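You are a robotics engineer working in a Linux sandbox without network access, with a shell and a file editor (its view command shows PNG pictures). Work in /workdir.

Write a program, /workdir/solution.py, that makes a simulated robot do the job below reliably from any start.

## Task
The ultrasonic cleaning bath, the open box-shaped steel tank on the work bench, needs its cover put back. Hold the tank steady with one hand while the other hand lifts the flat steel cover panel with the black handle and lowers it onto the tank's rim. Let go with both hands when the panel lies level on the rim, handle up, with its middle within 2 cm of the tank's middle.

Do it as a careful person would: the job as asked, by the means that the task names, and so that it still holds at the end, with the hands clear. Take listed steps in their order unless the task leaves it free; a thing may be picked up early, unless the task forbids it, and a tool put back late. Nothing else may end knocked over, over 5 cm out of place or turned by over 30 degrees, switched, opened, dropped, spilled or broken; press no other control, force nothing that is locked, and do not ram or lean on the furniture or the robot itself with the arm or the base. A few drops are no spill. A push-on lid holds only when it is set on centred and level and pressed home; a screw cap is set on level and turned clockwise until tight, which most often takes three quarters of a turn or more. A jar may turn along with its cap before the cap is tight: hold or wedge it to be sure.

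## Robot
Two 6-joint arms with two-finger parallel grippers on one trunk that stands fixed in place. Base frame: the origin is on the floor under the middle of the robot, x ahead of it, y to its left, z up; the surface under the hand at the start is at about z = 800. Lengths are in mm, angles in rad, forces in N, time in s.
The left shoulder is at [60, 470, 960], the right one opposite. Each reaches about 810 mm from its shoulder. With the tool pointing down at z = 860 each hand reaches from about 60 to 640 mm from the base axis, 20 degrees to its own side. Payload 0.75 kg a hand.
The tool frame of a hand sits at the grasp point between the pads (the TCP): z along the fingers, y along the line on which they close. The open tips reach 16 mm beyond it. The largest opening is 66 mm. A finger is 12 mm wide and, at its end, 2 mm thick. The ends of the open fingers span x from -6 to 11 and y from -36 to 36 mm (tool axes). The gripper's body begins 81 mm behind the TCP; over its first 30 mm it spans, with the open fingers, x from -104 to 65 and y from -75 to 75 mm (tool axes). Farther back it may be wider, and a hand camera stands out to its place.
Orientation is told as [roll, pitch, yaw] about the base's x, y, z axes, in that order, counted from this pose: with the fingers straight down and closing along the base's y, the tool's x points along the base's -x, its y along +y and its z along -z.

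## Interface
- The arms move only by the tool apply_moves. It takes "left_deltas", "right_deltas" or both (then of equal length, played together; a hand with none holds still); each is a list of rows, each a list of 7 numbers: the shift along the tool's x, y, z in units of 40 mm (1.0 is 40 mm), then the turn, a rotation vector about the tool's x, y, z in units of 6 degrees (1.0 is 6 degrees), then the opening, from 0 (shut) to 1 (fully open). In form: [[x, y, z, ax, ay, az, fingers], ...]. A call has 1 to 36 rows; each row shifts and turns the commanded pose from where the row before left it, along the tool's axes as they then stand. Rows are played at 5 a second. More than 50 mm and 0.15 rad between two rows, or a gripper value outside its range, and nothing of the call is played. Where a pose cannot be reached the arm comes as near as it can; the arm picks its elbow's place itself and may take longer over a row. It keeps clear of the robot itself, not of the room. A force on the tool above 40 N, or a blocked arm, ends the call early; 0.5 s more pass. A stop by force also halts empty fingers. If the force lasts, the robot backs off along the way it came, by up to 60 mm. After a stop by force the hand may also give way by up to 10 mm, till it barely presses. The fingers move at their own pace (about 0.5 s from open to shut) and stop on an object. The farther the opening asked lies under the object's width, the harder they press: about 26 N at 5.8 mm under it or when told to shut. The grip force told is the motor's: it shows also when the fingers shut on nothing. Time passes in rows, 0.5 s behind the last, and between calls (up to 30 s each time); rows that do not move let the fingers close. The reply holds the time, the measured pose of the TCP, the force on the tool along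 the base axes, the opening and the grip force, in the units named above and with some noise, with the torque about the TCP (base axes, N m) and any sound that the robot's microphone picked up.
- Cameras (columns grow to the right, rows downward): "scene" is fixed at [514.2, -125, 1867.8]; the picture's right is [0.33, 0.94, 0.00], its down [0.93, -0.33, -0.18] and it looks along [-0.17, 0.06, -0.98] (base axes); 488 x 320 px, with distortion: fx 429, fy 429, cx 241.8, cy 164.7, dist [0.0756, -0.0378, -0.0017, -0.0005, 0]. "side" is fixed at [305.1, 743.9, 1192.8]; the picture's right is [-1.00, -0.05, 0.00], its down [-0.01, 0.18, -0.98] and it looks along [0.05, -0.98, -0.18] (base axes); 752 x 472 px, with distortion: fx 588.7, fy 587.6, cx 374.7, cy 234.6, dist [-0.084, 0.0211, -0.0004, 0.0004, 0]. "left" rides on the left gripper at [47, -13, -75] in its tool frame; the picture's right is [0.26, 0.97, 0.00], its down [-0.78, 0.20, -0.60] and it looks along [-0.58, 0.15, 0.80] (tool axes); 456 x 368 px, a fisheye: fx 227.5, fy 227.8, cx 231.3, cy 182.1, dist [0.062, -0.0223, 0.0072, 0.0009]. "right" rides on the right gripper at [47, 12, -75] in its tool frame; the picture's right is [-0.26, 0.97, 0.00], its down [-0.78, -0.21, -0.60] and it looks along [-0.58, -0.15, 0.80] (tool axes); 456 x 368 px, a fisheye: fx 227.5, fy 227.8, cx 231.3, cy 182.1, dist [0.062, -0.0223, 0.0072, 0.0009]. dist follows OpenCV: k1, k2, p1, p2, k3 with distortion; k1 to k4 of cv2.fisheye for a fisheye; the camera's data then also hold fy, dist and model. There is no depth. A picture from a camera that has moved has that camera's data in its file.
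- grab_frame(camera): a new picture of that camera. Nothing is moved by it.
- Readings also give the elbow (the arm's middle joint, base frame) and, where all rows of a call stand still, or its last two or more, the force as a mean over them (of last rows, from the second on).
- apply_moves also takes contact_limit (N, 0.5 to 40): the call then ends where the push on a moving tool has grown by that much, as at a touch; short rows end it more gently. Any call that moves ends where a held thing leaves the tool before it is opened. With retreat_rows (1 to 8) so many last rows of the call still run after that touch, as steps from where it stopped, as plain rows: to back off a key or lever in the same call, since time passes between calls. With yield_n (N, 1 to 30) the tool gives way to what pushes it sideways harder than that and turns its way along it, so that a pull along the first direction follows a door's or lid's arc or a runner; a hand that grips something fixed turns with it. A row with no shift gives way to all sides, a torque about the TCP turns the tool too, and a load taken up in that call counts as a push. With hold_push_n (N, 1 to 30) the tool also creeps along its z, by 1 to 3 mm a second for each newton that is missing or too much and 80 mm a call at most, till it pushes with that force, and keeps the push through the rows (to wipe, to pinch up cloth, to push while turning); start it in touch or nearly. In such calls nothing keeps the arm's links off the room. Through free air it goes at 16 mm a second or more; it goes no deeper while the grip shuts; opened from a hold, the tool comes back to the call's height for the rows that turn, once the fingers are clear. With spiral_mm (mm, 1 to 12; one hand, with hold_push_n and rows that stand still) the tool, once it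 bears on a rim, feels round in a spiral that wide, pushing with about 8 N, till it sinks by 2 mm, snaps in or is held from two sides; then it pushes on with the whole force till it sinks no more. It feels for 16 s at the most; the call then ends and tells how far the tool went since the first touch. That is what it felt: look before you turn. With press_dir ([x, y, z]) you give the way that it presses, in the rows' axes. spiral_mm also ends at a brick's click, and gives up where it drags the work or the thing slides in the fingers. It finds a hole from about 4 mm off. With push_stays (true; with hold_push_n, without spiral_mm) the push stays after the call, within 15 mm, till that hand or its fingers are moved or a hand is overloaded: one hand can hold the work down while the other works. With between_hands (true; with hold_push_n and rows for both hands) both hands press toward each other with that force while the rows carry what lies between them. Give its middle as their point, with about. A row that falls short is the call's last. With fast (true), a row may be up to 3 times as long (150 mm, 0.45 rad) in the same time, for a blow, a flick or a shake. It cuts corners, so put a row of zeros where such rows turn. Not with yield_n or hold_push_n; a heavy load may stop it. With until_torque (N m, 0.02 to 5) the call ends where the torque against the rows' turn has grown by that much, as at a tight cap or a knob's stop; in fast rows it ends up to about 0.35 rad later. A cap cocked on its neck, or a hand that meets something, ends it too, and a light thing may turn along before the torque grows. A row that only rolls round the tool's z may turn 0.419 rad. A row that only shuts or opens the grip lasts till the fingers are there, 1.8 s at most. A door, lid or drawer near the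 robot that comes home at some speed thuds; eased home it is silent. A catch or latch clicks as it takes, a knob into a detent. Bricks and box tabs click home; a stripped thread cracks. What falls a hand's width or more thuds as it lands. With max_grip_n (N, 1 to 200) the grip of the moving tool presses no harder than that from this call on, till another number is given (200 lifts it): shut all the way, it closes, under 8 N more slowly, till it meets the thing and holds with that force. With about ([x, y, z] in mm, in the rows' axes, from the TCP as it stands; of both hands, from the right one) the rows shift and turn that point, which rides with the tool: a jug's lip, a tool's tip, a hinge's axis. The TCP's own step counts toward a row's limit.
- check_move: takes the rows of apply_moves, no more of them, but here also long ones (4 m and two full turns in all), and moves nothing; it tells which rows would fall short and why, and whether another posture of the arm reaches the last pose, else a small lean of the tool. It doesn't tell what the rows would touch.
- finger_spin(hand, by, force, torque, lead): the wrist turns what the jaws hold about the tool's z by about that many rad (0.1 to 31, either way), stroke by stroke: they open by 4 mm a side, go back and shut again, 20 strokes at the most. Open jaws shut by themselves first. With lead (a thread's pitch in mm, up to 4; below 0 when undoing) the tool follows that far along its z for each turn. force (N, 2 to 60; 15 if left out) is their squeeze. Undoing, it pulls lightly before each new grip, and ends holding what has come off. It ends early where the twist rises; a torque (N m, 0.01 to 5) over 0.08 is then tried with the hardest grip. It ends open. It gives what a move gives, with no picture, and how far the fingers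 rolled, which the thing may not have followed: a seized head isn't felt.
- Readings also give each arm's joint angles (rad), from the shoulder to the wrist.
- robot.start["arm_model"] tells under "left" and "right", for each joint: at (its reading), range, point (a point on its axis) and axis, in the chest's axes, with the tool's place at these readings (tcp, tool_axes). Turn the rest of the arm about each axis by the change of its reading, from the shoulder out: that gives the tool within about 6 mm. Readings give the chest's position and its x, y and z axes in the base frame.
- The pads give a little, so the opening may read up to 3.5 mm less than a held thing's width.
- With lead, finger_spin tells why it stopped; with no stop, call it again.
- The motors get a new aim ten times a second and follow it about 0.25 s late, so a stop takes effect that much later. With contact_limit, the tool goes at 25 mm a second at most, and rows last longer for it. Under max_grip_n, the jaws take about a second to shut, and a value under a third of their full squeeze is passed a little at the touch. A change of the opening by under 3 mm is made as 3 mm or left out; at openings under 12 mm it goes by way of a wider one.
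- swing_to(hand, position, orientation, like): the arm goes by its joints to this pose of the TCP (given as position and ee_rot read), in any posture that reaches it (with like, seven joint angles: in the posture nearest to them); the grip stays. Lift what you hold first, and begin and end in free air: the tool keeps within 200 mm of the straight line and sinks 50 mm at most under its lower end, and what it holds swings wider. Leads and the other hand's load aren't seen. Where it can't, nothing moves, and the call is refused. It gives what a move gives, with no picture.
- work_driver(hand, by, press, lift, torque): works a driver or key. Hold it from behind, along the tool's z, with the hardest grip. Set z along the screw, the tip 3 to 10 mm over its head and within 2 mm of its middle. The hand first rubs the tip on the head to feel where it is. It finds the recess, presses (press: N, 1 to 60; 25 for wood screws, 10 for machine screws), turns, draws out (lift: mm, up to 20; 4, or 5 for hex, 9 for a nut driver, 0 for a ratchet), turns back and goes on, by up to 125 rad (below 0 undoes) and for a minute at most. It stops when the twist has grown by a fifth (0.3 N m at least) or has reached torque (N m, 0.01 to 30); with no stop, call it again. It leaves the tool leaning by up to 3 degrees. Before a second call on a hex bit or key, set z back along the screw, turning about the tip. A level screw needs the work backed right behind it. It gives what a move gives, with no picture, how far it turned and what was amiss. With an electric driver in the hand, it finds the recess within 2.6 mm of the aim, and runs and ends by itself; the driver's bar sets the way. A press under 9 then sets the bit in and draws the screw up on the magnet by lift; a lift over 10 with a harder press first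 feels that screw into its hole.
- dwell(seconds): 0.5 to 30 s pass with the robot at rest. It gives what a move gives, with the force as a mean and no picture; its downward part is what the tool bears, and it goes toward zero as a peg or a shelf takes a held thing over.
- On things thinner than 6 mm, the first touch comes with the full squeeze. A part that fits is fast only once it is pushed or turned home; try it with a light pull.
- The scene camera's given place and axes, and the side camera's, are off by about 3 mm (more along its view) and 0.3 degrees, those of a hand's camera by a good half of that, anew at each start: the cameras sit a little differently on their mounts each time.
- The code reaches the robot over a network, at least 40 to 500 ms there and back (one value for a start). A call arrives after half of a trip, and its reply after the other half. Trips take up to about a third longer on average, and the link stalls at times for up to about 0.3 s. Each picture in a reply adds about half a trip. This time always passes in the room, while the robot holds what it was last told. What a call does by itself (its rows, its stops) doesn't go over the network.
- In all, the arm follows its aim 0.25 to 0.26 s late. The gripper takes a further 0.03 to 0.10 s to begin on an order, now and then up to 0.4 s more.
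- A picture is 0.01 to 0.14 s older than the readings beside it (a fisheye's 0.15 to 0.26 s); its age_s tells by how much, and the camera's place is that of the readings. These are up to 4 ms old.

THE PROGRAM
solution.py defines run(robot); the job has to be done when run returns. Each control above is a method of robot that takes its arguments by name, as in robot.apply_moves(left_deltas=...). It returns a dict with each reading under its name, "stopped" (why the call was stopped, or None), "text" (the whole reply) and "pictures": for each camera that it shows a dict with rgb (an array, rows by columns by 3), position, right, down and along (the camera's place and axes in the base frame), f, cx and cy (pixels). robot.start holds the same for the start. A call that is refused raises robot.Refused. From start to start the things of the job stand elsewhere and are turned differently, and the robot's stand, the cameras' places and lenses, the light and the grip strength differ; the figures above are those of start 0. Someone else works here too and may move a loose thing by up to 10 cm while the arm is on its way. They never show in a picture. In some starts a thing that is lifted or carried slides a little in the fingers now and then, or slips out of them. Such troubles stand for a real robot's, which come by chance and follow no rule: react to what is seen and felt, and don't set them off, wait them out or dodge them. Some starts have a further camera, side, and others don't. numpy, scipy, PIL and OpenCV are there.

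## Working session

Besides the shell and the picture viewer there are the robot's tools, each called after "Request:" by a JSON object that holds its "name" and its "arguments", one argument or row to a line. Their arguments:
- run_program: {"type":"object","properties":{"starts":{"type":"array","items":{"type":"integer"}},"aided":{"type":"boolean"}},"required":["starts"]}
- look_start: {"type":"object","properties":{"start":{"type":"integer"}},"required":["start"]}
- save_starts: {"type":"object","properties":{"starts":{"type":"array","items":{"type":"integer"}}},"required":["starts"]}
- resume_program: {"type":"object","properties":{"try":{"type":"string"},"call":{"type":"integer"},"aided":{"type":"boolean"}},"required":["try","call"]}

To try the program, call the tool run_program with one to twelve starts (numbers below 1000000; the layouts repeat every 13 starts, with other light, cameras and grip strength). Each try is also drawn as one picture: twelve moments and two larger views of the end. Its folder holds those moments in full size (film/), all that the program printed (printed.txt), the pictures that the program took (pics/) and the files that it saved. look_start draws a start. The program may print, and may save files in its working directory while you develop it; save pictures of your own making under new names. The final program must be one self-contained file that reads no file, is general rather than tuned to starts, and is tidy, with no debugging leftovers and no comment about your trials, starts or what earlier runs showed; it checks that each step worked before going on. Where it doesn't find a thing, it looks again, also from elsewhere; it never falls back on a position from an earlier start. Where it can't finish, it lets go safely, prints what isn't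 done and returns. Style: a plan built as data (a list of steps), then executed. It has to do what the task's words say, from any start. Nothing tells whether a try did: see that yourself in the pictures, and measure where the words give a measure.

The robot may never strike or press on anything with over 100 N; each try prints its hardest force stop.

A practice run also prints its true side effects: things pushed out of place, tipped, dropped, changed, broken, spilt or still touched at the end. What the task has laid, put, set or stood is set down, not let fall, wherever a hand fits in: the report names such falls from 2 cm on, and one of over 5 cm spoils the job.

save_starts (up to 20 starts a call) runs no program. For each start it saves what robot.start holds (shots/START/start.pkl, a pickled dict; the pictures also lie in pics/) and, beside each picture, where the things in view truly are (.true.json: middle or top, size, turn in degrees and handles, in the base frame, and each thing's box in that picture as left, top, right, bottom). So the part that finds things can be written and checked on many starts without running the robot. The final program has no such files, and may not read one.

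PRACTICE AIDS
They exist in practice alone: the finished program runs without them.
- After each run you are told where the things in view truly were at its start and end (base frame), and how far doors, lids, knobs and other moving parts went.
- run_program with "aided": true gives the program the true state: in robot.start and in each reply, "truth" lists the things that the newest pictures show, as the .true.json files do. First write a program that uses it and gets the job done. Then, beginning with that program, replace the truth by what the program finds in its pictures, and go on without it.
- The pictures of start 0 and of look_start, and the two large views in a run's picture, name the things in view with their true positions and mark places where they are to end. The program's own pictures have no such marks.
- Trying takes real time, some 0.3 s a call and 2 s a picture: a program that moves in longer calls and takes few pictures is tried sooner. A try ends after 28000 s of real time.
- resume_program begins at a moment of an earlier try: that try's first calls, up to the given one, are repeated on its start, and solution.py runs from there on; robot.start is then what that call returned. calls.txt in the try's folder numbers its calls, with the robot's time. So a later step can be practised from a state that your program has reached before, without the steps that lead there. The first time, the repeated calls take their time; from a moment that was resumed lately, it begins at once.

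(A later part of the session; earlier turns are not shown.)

```bash
cd /workdir && grep -v "^  [a-z_ ]\{10\} [lr] t" runs/010_start0/trace.txt | cut -c1-190 | sed -n 1,100p
```

```text
STEP find_tank
    look 0 scene TRUE lid [359.0, -299.0, 816.0] y88 t0 z800  tank [448.0, 100.0, 890.0] y90 t0 z800
    fit 0 scene RIM p[448.2  98.9 801.9] y90.2 up[ 0. -0.] d[-0.8 -1.1  1.9] m1.00 n156 h0.00 M152
    fit 0 scene RIM p[448.4  70.3 801.7] y90.2 up[ 0. -0.] d[-0.6 -2.7  1.7] m0.83 n156 h0.00 M120
STEP hold_tank
    look 1 scene TRUE lid [359.0, -299.0, 816.0] y88 t0 z800  tank [448.0, 100.0, 890.0] y90 t0 z800
    fit 1 scene RIM p[448.2  98.9 801.9] y90.2 up[ 0. -0.] d[-0.  -0.   1.9] m0.99 n156 h0.00 M152
    fit 1 scene RIM p[448.2  98.9 801.8] y90.2 up[ 0. -0.] d[-0.8 -1.1  1.8] m0.99 n156 h0.00 M152
    fit 1 scene RIM p[448.4  70.4 801.7] y90.3 up[ 0. -0.] d[-0.6 -2.6  1.7] m0.80 n156 h0.00 M117
    look 2 left TRUE lid [359.0, -299.0, 816.0] y88 t0 z800  tank [448.0, 100.0, 890.0] y90 t0 z800
    fit 2 left TANK p[475.7 126.  810.7] y95.3 up[-0.6  1.6] d[27.4 27.1 10.7] m0.93 n100 h0.00 M85
    look 3 left TRUE lid [359.0, -299.0, 816.0] y88 t0 z800  tank [448.0, 100.0, 890.0] y90 t0 z800
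    fit 3 left TANK p[475.3 124.9 810.4] y95.3 up[-0.5  1.7] d[-0.4 -1.1 -0.2] m0.82 n87 h0.00 M66
    look 4 scene TRUE lid [359.0, -299.0, 816.0] y88 t0 z800  tank [449.0, 100.0, 890.0] y90 t0 z800
    fit 4 scene RIM p[448.9  98.8 801.8] y89.9 up[ 0. -0.] d[ 0.6 -0.1  1.8] m1.00 n148 h0.00 M145
STEP find_cover
    look 5 scene TRUE lid [359.0, -299.0, 816.0] y88 t0 z800  tank [449.0, 100.0, 890.0] y90 t0 z800
    fit 5 scene LID p[ 359.4 -301.   801.6] y87.8 up[0. 0.] d[0.4 1.  1.6] m0.95 n186 h1.00 M197
    fit 5 scene LID p[ 359.  -304.   799.8] y88.1 up[ 0. -0.] d[-0.  13.  -0.2] m0.98 n186 h1.00 M201
    fit 5 scene LID p[ 359.5 -300.5  802.2] y87.7 up[0. 0.] d[  0.5 -13.5   2.2] m0.99 n186 h1.00 M201
STEP reach_cover
    grip cost 11.3 lean 28 roll -18 off -12 yaw 88 seat [448.7  23.8 980. ]
    look 6 scene TRUE lid [359.0, -299.0, 816.0] y88 t0 z800  tank [449.0, 100.0, 890.0] y90 t0 z800
    fit 6 scene LID p[ 359.3 -301.6  800.9] y88.3 up[ 0. -0.] d[-0.2 -1.1  0.9] m0.88 n172 h1.00 M172
    fit 6 scene LID p[ 359.3 -305.3  800.9] y88.2 up[ 0. -0.] d[ 0.3 -3.3  0.9] m0.91 n172 h0.98 M175
    fit 6 scene LID p[ 359.3 -305.7  800.9] y88.1 up[ 0. -0.] d[ 0.3 11.3  0.9] m0.91 n171 h0.98 M173
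    fit 6 scene LID p[ 359.5 -300.3  801.5] y87.6 up[0. 0.] d[  0.5 -13.3   1.5] m0.99 n172 h1.00 M187
    look 7 scene TRUE lid [359.0, -299.0, 816.0] y88 t0 z800  tank [449.0, 100.0, 890.0] y90 t0 z800
    fit 7 scene LID p[ 359.4 -305.3  800.6] y88.4 up[ 0. -0.] d[-0.1 -4.8  0.6] m0.92 n126 h1.00 M138
    fit 7 scene LID p[ 359.4 -305.4  800.6] y88.3 up[ 0. -0.] d[ 0.4 -3.4  0.6] m0.92 n126 h1.00 M139
    fit 7 scene LID p[ 359.3 -305.9  800.3] y88.6 up[ 0. -0.] d[ 0.3 11.1  0.3] m0.92 n125 h1.00 M136
    fit 7 scene LID p[ 359.9 -300.1  801.1] y87.8 up[ 0. -0.] d[  0.9 -13.1   1.1] m0.98 n127 h1.00 M143
STEP straddle_handle
    look 8 right TRUE lid [359.0, -299.0, 816.0] y88 t0 z800  tank [449.0, 100.0, 890.0] y90 t0 z800
    fit 8 right LID p[ 358.5 -300.   799.1] y87.0 up[ 0.  -0.3] d[-1.   0.4 -0.9] m0.93 n99 h0.81 M113
    look 9 right TRUE lid [379.0, -208.0, 816.0] y89 t0 z800  tank [449.0, 100.0, 890.0] y90 t0 z800
    fit 9 right LID p[ 364.7 -299.   804.9] y86.7 up[-1.2 -0.8] d[6.2 1.  5.8] m0.18 n93 h0.07 M15
    look 10 right TRUE lid [379.0, -208.0, 816.0] y89 t0 z800  tank [449.0, 100.0, 890.0] y90 t0 z800
    fit 10 right LID p[ 358.4 -287.6  813.5] y87.1 up[-0.4 -4. ] d[-0.1 12.4 14.4] m0.37 n93 h0.02 M23
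Could not bring the fingers astride the handle: the hand's camera does not show it where it should be.
STEP withdraw_right
STEP find_cover
    look 11 scene TRUE lid [379.0, -208.0, 816.0] y89 t0 z800  tank [449.0, 100.0, 890.0] y90 t0 z800
    fit 11 scene LID p[ 379.1 -210.5  800.8] y88.9 up[ 0. -0.] d[-0.9  1.5  0.8] m0.96 n186 h1.00 M199
    fit 11 scene LID p[ 379.3 -209.6  801.5] y88.7 up[0. 0.] d[ -0.7 -12.6   1.5] m1.00 n186 h1.00 M203
    fit 11 scene LID p[ 379.1 -213.8  800.4] y89.1 up[ 0. -0.] d[-0.9 13.2  0.4] m0.84 n186 h1.00 M175
STEP reach_cover
    grip cost 8.9 lean 52 roll -6 off -12 yaw 89 seat [448.9  98.8 980. ]
    look 12 scene TRUE lid [379.0, -208.0, 816.0] y89 t0 z800  tank [449.0, 100.0, 890.0] y90 t0 z800
    fit 12 scene LID p[ 379.2 -209.9  800.6] y88.7 up[ 0. -0.] d[-0.1 -0.3  0.6] m0.97 n155 h1.00 M173
    fit 12 scene LID p[ 379.1 -210.2  800.4] y88.8 up[ 0. -0.] d[-0.9  1.8  0.4] m0.96 n156 h1.00 M172
    fit 12 scene LID p[ 379.2 -209.2  800.9] y88.6 up[0. 0.] d[ -0.8 -12.2   0.9] m1.00 n158 h1.00 M177
    fit 12 scene LID p[ 378.9 -214.9  800.5] y88.8 up[ 0. -0.] d[-1.1 12.1  0.5] m0.84 n154 h1.00 M150
    look 13 scene TRUE lid [379.0, -208.0, 816.0] y89 t0 z800  tank [449.0, 100.0, 890.0] y90 t0 z800
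    fit 13 scene LID p[ 379.2 -210.1  800.2] y88.8 up[ 0. -0.] d[-0.1 -0.5  0.2] m0.92 n131 h1.00 M144
    fit 13 scene LID p[ 379.  -213.7  800.2] y88.9 up[ 0. -0.] d[-1.  -1.7  0.2] m0.92 n130 h1.00 M143
    fit 13 scene LID p[ 379.3 -208.8  800.3] y88.4 up[ 0. -0.] d[ -0.7 -11.8   0.3] m1.00 n132 h1.00 M153
    fit 13 scene LID p[ 379.  -215.1  800.3] y88.9 up[ 0. -0.] d[-1.  11.9  0.3] m0.89 n130 h1.00 M138
STEP straddle_handle
    look 14 right TRUE lid [379.0, -208.0, 816.0] y89 t0 z800  tank [449.0, 100.0, 890.0] y90 t0 z800
    fit 14 right LID p[ 379.1 -209.1  800.5] y87.8 up[0.5 0.2] d[-0.2  0.5  0.5] m0.92 n101 h0.70 M110
    look 15 right TRUE lid [379.0, -208.0, 816.0] y89 t0 z800  tank [449.0, 100.0, 890.0] y90 t0 z800
    fit 15 right LID p[ 379.8 -209.3  800.3] y87.7 up[0.4 0.1] d[ 0.7 -0.2 -0.2] m0.80 n111 h0.48 M98
    look 16 right TRUE lid [379.0, -208.0, 816.0] y89 t0 z800  tank [449.0, 100.0, 890.0] y90 t0 z800
    fit 16 right LID p[ 380.4 -209.5  800.1] y87.6 up[0.4 0.1] d[ 0.6 -0.2 -0.2] m0.64 n87 h0.36 M63
STEP grip_handle
  AT grip_handle [ 380.4 -209.5  800.1] 87.6 [0.4 0.1] seat [448.9  98.8 980. ] 89.9 SLIDE [0.  0.9 0.8] [-0.1  0.1  0. ]
STEP lift_cover
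    look 17 right TRUE lid [382.0, -206.0, 844.0] y88 t1 z826  tank [449.0, 100.0, 890.0] y90 t0 z800
    fit 17 right LID p[ 383.1 -208.1  830. ] y87.4 up[ 0.4 -0.4] d[-0.5 -0.2  1.5] m1.00 n29 h0.75 M50
  AT lift_cover [ 383.1 -208.1  830. ] 87.4 [ 0.4 -0.4] seat [448.9  98.8 980. ] 89.9 SLIDE [-0.   0.9  2.3] [0.5 0.3 0.1]
STEP raise_cover
    look 18 right TRUE lid [385.0, -211.0, 1058.0] y88 t1 z1040  tank [449.0, 100.0, 890.0] y90 t0 z800
    fit 18 right LID p[ 384.5 -212.8 1044.5] y87.7 up[0.3 0.3] d[ 0.  -0.5 -0.2] m0.87 n30 h1.00 M54
  AT raise_cover [ 384.5 -212.8 1044.5] 87.7 [0.3 0.3] seat [448.9  98.8 980. ] 89.9 SLIDE [-0.4  0.8  2.2] [0.5 0.6 0.1]
STEP carry_cover
    look 19 right TRUE lid [430.0, 70.0, 1057.0] y90 t2 z1037  tank [449.0, 100.0, 890.0] y90 t0 z800
    fit 19 right LID p[ 429.3   67.4 1042.4] y89.8 up[0.3 1.8] d[ 0.2 -0.3 -1.1] m0.91 n23 h1.00 M49
  AT carry_cover [ 429.3   67.4 1042.4] 89.8 [0.3 1.8] seat [448.9  98.8 980. ] 89.9 SLIDE [-0.5  1.   1.2] [-0.   1.   0.1]
STEP centre_cover
    look 20 right TRUE lid [449.0, 103.0, 1025.0] y90 t1 z1008  tank [449.0, 100.0, 890.0] y90 t0 z800
    fit 20 right LID p[ 448.7  100.3 1010.2] y89.9 up[ 0. -0.] d[ 0.  -0.5  0. ] m1.00 n23 h1.00 M50
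  AT centre_cover [ 448.7  100.3 1010.2] 89.9 [ 0. -0.] seat [448.9  98.8 980. ] 89.9 SLIDE [-0.8  0.9  1.2] [0.  1.2 0.1]
STEP lower_cover
  AT lower_cover [448.7 102.4 980. ] 90.0 [ 0.1 -1.4] seat [448.9  98.8 980. ] 89.9 SLIDE [-0.8  0.9  1.2] [0.  1.2 0.1]
STEP withdraw_right
STEP check_cover
    look 21 scene TRUE lid [446.0, 104.0, 996.0] y91 t0 z980  tank [449.0, 100.0, 890.0] y90 t0 z800
    fit 21 scene LID p[446.7  93.4 980.1] y89.8 up[ 0. -0.] d[ 0.7 -3.6  0.1] m0.66 n177 h0.81 M131
    fit 21 scene LID p[446.5 103.9 980. ] y90.9 up[ 0. -0.] d[ 0.5 -8.1  0. ] m0.80 n174 h0.95 M153
STEP withdraw_left
STEP check_result
    look 22 scene TRUE lid [446.0, 104.0, 996.0] y91 t0 z980  tank [449.0, 100.0, 890.0] y90 t0 z800
    fit 22 scene LID p[446.6 103.  981.3] y90.7 up[ 0. -0.] d[0.6 3.  1.3] m0.82 n186 h1.00 M166
    fit 22 scene LID p[446.4 104.4 979.4] y91.1 up[0. 0.] d[  0.4 -10.6  -0.6] m0.81 n186 h0.95 M164
Done: the cover lies on the rim, 5 mm from the tank's middle.
```

View /workdir/runs/010_start7/film.png

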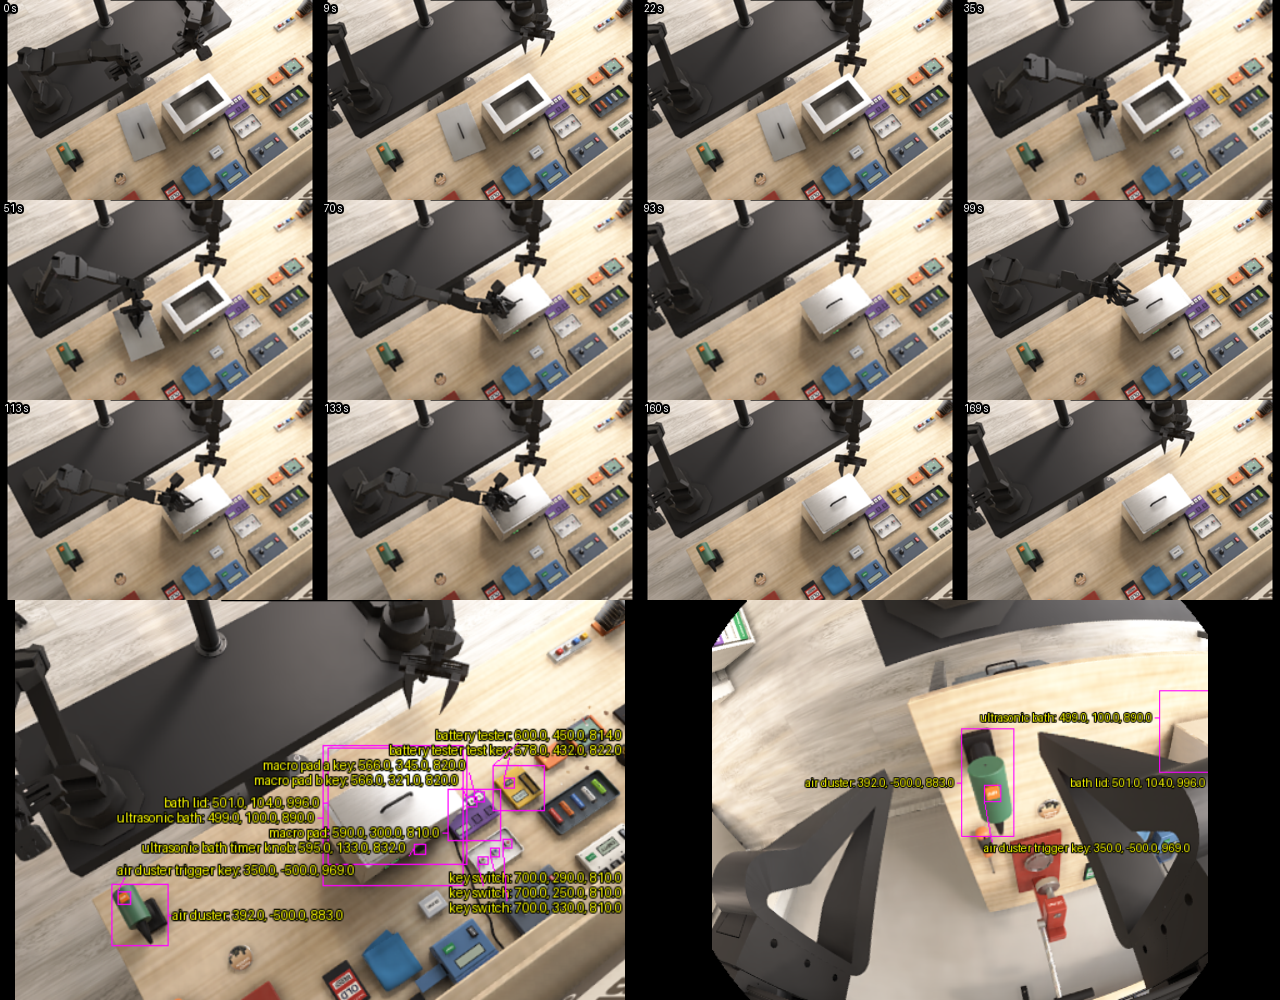

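```bash
cd /workdir && grep -E "withdraw_r|lower_cove|AT |TRUE|STEP" runs/010_start7/trace.txt | cut -c1-170 | sed -n '/STEP centre_cover/,/STEP check_cover/p' | head -70
```

```text
STEP centre_cover
    look 15 right TRUE lid [500.0, 85.0, 1035.0] y88 t6 z1004  tank [498.0, 100.0, 890.0] y90 t0 z800
  AT centre_cover [ 491.9   99.  1008.9] 90.1 [-0. -0.] seat [490.7  99.8 980. ] 90.0 SLIDE [-1.  -1.1  2.5] [-1.1  1.1 -0.2]
STEP lower_cover
  lower_cove r t63 n6 p[ 490.7   80.7 1016.1] lag[ 1.4  1.3 11.6] [ 0.9 -0.4 -0.2] F[-1.9 -0.9  1.3] |2| sp567 g5.6/28.0 L42.7/6.8 
  lower_cove r t64 n2 p[ 490.7   81.5 1012.1] lag[ 1.4  0.5 10.6] [ 1.  -0.3 -0.5] F[4.3 4.1 4.2] |7| sp567 g5.6/28.4 L42.7/6.5 
  lower_cove r t65 n2 p[ 490.5   80.9 1007.1] lag[ 1.6  1.1 10.6] [ 1.  -0.3 -0.5] F[-0.7  0.   3.7] |4| sp565 g5.6/28.0 L42.7/6.0 
  lower_cove r t66 n2 p[ 490.9   81.2 1003.3] lag[1.2 0.8 9.4] [ 1.1 -0.2 -0.6] F[2.4 1.7 4.8] |6| sp564 g5.6/28.1 L42.7/6.2 
  lower_cove r t67 n2 p[491.1  81.7 998.8] lag[1.  0.3 8.9] [ 1.1 -0.2 -0.7] F[4.8 3.4 5. ] |8| sp563 g5.6/27.9 L42.7/6.4 
  lower_cove r t68 n2 p[490.6  81.6 993.9] lag[1.5 0.4 8.8] [ 0.9 -0.2 -0.6] F[3.4 3.  6.2] |8| sp561 g5.6/27.8 L42.7/6.9 
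  lower_cove r t69 n2 p[491.1  82.1 993.8] lag[ 1.  -0.1  3.9] [ 0.5 -0.  -0.5] F[6.  4.8 7.3] |11| sp561 g5.6/28.8 L42.7/6.1 
  lower_cove r t70 n2 p[491.6  83.  993.3] lag[ 0.5 -1.  -0.6] [-0.2  0.1 -0.4] F[9.5 8.7 9.8] |16| sp560 g5.2/27.8 L42.3/6.2 
  lower_cove r t71 n2 p[491.8  83.5 993.1] lag[ 0.3 -1.5 -5.4] [-0.6  0.3 -0.2] F[11.3 10.7 11.9] |20| sp559 g5.2/28.3 L42.3/6.7 
  lower_cove r t72 n2 p[491.7  83.8 993. ] lag[  0.4  -1.8 -10.3] [-1.1  0.5 -0.1] F[13.  12.  14.9] |23| sp558 g5.2/28.3 L42.3/5.6 
  lower_cove r t73 n4 p[491.6  83.8 993. ] lag[0.1 0.  0. ] [-0.1  0.   0.1] F[8.  7.7 8.7] |14| sp558 g5.2/28.0 L42.3/6.0 
  AT lower_cover [491.6 101.3 969.5] 90.1 [-0.6 -1.2] seat [490.7  99.8 980. ] 90.0 SLIDE [-1.  -1.1  2.5] [-1.1  1.1 -0.2]
STEP withdraw_right
  withdraw_r r t74 n4 p[493.5  83.1 995.4] lag[-1.8  0.7 -2.4] [-0.4  0.1  0.2] F[-2.6 -2.6  8.5] |9| sp558 g15.7/0.1 L42.3/6.0 
  withdraw_r r t76 n2 p[493.4  82.9 995.4] lag[-1.9  0.7  2.6] [ 0.1 -0.   0.1] F[8.2 6.8 8.3] |14| sp558 g15.7/0.0 L42.3/6.4 
  withdraw_r r t76 n2 p[493.3  82.9 995.4] lag[-1.9  0.5  7.6] [ 0.3 -0.4  0.1] F[6.  4.2 4.7] |9| sp558 g15.7/0.0 L42.3/5.9 
  withdraw_r r t77 n2 p[493.2  82.7 995.5] lag[-2.   0.4 12.5] [ 0.8 -0.6  0.1] F[10.6 10.9  2. ] |15| sp558 g16.1/0.1 L42.3/5.9 
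  withdraw_r r t78 n2 p[493.   82.6 995.3] lag[-2.1  0.2 17.7] [ 0.8 -1.1  0.1] F[19.8 17.6  3.7] |27| sp558 g15.7/0.0 L42.3/5.7 
  withdraw_r r t79 n2 p[492.7  82.2 995.6] lag[-2.   0.3 22.4] [ 1.4 -1.1  0. ] F[14.1 14.1  1. ] |20| sp558 g16.1/0.0 L42.3/5.8 
  withdraw_r r t80 n2 p[491.3  81.9 995.3] lag[-0.9  0.3 27.6] [ 1.9 -1.6 -0.1] F[13.4 12.2  0.3] |18| sp557 g16.1/0.1 L42.3/6.0 
  withdraw_r r t81 n2 p[491.2  81.9 995.7] lag[-1.1 -0.1 32.2] [ 2.3 -1.6 -0.3] F[12.9 12.2 -0.7] |18| sp557 g16.4/0.1 L42.3/5.8 
  withdraw_r r t82 n2 p[490.3  82.4 996.7] lag[-0.5 -1.  36.2] [ 2.2 -2.  -0.4] F[21.3 21.  -1.1] |30| sp557 g16.4/0.0 L42.3/5.9 
  withdraw_r r t83 n2 p[490.3  82.1 999.2] lag[-0.8 -1.1 38.7] [ 2.4 -2.3 -0.3] F[18.5 18.  -2. ] |26| sp557 g16.4/0.3 L42.3/5.6 
  withdraw_r r t84 n3 p[ 490.    80.8 1005. ] lag[-2.2  0.8 38.8] [ 2.6 -2.3 -0.2] F[12.5 11.1 -4.3] |17| sp557 g29.4/0.1 L42.3/5.7 
  withdraw_r r t86 n4 p[ 484.    83.9 1014.2] lag[-2.6 -0.8 38.3] [ 2.7 -1.9 -0. ] F[12.6 12.8 -4.2] |18| sp557 g52.5/0.0 L42.3/5.9 
  withdraw_r r t87 n4 p[ 478.5   81.7 1029.6] lag[-4.3 -0.8 34.7] [ 2.3 -1.6  0.1] F[17.9 16.9 -2.1] |25| sp555 g56.3/0.1 L42.3/5.4 
  withdraw_r r t88 n2 p[ 476.3   81.9 1027.3] lag[-3.9 -1.  33.3] [ 2.  -1.8  0.1] F[16.6 17.3 -0.3] |24| sp554 g56.3/0.0 L42.3/6.2 
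  withdraw_r r t90 n8 p[ 421.6   23.7 1118. ] lag[-6.1 -4.7 25.3] [ 1.6 -1.3 -0.1] F[15.4 16.4  3.8] |23| sp516 g56.3/0.0 L42.3/5.1 
  withdraw_r r t92 n0 p[ 204.2 -520.5 1148.2] lag[-4.2  0.5  1.8] [-0.1 -0.3 -0.7] F[ 8.5 -1.   9.6] |13| sp418 g56.3/0.0 L42.3/5.8 
  withdraw_r r t94 n4 p[ 203.2 -520.7 1148.1] lag[-3.2  0.7  1.9] [-0.1 -0.5 -0.3] F[ 5.6 -1.9  5.9] |8| sp417 g66.1/0.0 L42.3/5.6 
STEP check_cover
STEP centre_cover
    look 24 right TRUE lid [497.0, 103.0, 1026.0] y89 t3 z1004  tank [498.0, 100.0, 890.0] y90 t0 z800
  AT centre_cover [ 486.6  103.9 1003.1] 91.6 [-1.1  2.6] seat [487.6 103.1 973.3] 91.7 SLIDE [-0.3  1.2 -0.1] [-2.   1.1  0.3]
STEP lower_cover
  lower_cove r t131 n6 p[ 488.    93.4 1014.6] lag[-0.6  0.1 11.3] [ 1.  -0.5 -0.1] F[3.6 3.7 4.1] |7| sp574 g7.3/27.9 L42.3/5.2 
  lower_cove r t132 n2 p[ 487.7   92.8 1008.9] lag[-0.3  0.7 12. ] [ 1.2 -0.6 -0. ] F[5.3 6.5 4.8] |10| sp573 g7.3/28.0 L42.3/5.3 
  lower_cove r t133 n2 p[ 487.8   93.2 1005.2] lag[-0.4  0.3 10.7] [ 1.2 -0.3 -0.1] F[4.7 4.7 5.2] |8| sp571 g7.3/28.0 L42.3/5.5 
  lower_cove r t134 n2 p[ 487.8   93.1 1001.7] lag[-0.4  0.4  9.2] [ 1.1 -0.3 -0.2] F[4.  4.  6.2] |8| sp570 g7.3/27.8 L42.3/6.2 
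  lower_cove r t135 n2 p[ 488.3   94.6 1001.3] lag[-0.9 -1.1  4.6] [ 0.2 -0.   0.1] F[14.2 14.5 11.2] |23| sp569 g7.3/27.7 L42.3/5.7 
  lower_cove r t136 n2 p[ 488.8   95.3 1001.2] lag[-1.4 -1.8 -0.3] [-0.2  0.3  0.1] F[15.9 15.3 13.1] |26| sp568 g7.3/28.1 L42.3/5.6 
  lower_cove r t137 n2 p[ 488.6   95.5 1001.1] lag[-1.2 -2.  -5.2] [-0.7  0.5  0.1] F[15.3 15.1 14.5] |26| sp567 g7.3/27.1 L42.3/5.2 
  lower_cove r t138 n2 p[ 488.6   95.8 1001. ] lag[ -1.2  -2.3 -10.1] [-0.9  0.8  0.1] F[14.  13.  16.1] |25| sp566 g7.3/27.8 L42.3/5.4 
  lower_cove r t139 n4 p[ 488.7   96.  1000.9] lag[-0.1 -0.2  0.1] [-0.  0. -0.] F[3.  1.4 9.6] |10| sp566 g7.3/28.1 L42.3/5.3 
  AT lower_cover [488.4 106.9 973.3] 91.4 [-2.   1.6] seat [487.6 103.1 973.3] 91.7 SLIDE [-0.3  1.2 -0.1] [-2.   1.1  0.3]
STEP withdraw_right
  withdraw_r r t141 n4 p[488.6  96.  997.5] lag[ 0.  -0.2  3.5] [ 0.2 -0.1  0. ] F[1.6 1.1 7.6] |8| sp566 g15.7/0.1 L42.3/5.2 
  withdraw_r r t142 n2 p[488.7  96.1 997.5] lag[-0.3 -0.5  8.5] [ 0.5 -0.5  0.1] F[-6.5 -5.8 -0.2] |9| sp566 g15.7/0.0 L42.3/5.6 
  withdraw_r r t143 n2 p[488.6  96.  997.5] lag[-0.4 -0.7 13.5] [ 0.8 -0.7  0.2] F[ 9.  11.7  5.8] |16| sp566 g15.7/0.1 L42.3/5.6 
  withdraw_r r t144 n2 p[488.7  96.1 997.5] lag[-0.7 -1.1 18.5] [ 1.1 -0.8  0.2] F[14.9 14.8  5.1] |22| sp566 g16.1/0.0 L42.3/5.3 
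  withdraw_r r t145 n2 p[488.5  96.  997.4] lag[-0.8 -1.3 23.6] [ 1.3 -1.2  0.3] F[20.9 21.6  5. ] |30| sp565 g15.7/0.1 L42.3/5.0 
  withdraw_r r t146 n2 p[487.9  95.6 997.3] lag[-0.4 -1.3 28.7] [ 1.8 -1.6  0.1] F[ 3.2  2.6 -4. ] |6| sp565 g15.7/0.0 L42.3/5.1 
  withdraw_r r t147 n2 p[487.6  95.4 997.8] lag[-0.4 -1.5 33.1] [ 2.3 -1.8  0.1] F[15.2 15.9 -0.1] |22| sp566 g16.4/0.0 L42.3/5.5 
  withdraw_r r t148 n2 p[487.4  95.4 997.7] lag[-0.5 -1.9 38.2] [ 2.6 -1.9  0. ] F[21.8 24.6  1.2] |33| sp565 g16.4/0.0 L42.3/4.7 
  withdraw_r r t148 n2 p[487.3  94.6 998.2] lag[-0.8 -1.5 42.7] [ 3.  -2.1  0. ] F[ 4.9  7.2 -7. ] |11| sp565 g16.4/0.0 L42.3/4.6 
  withdraw_r r t150 n2 p[ 486.2   95.  1007.4] lag[-0.  -2.4 38.5] [ 2.6 -2.1 -0.1] F[18.5 22.3 -0.3] |29| sp565 g16.4/0.1 L42.3/4.9 
  withdraw_r r t150 n2 p[ 485.7   95.  1007.7] lag[-3.  -1.5 37.4] [ 2.3 -1.7 -0.3] F[21.  22.2 -0.3] |31| sp565 g47.2/0.1 L42.3/5.1 
  withdraw_r r t152 n4 p[ 476.5   95.7 1014.8] lag[-2.6 -1.3 37.3] [ 2.3 -1.7 -0.1] F[21.3 22.2  1. ] |31| sp563 g47.2/0.0 L42.3/4.9 
  withdraw_r r t153 n4 p[ 469.8   96.8 1025.6] lag[-3.6 -2.3 37.8] [ 2.4 -1.7  0.2] F[17.6 19.5 -1.5] |26| sp563 g56.3/0.1 L42.3/5.6 
  withdraw_r r t156 n9 p[ 411.6   26.2 1124.9] lag[-5.6 -5.9 22.9] [ 1.8 -1.3  0.1] F[14.1 17.2  4.9] |23| sp519 g56.3/0.1 L42.3/5.3 
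  withdraw_r r t156 n2 p[ 408.8   22.2 1107.3] lag[-4.7 -5.4 25.6] [ 2.2 -1.8 -0. ] F[14.8 18.2  6.1] |24| sp510 g56.3/0.1 L42.3/5.5 
  withdraw_r r t159 n0 p[ 204.1 -520.3 1148.3] lag[-4.1  0.3  1.7] [-0.1 -0.4 -0.4] F[ 9.5 -2.5  9. ] |13| sp418 g56.3/0.0 L42.3/5.2 
  withdraw_r r t160 n4 p[ 203.3 -520.4 1148.1] lag[-3.3  0.4  1.9] [ 0.  -0.6 -0.2] F[ 8.6 -1.4  6.3] |11| sp418 g66.1/0.0 L42.3/5.4 
STEP check_cover
```

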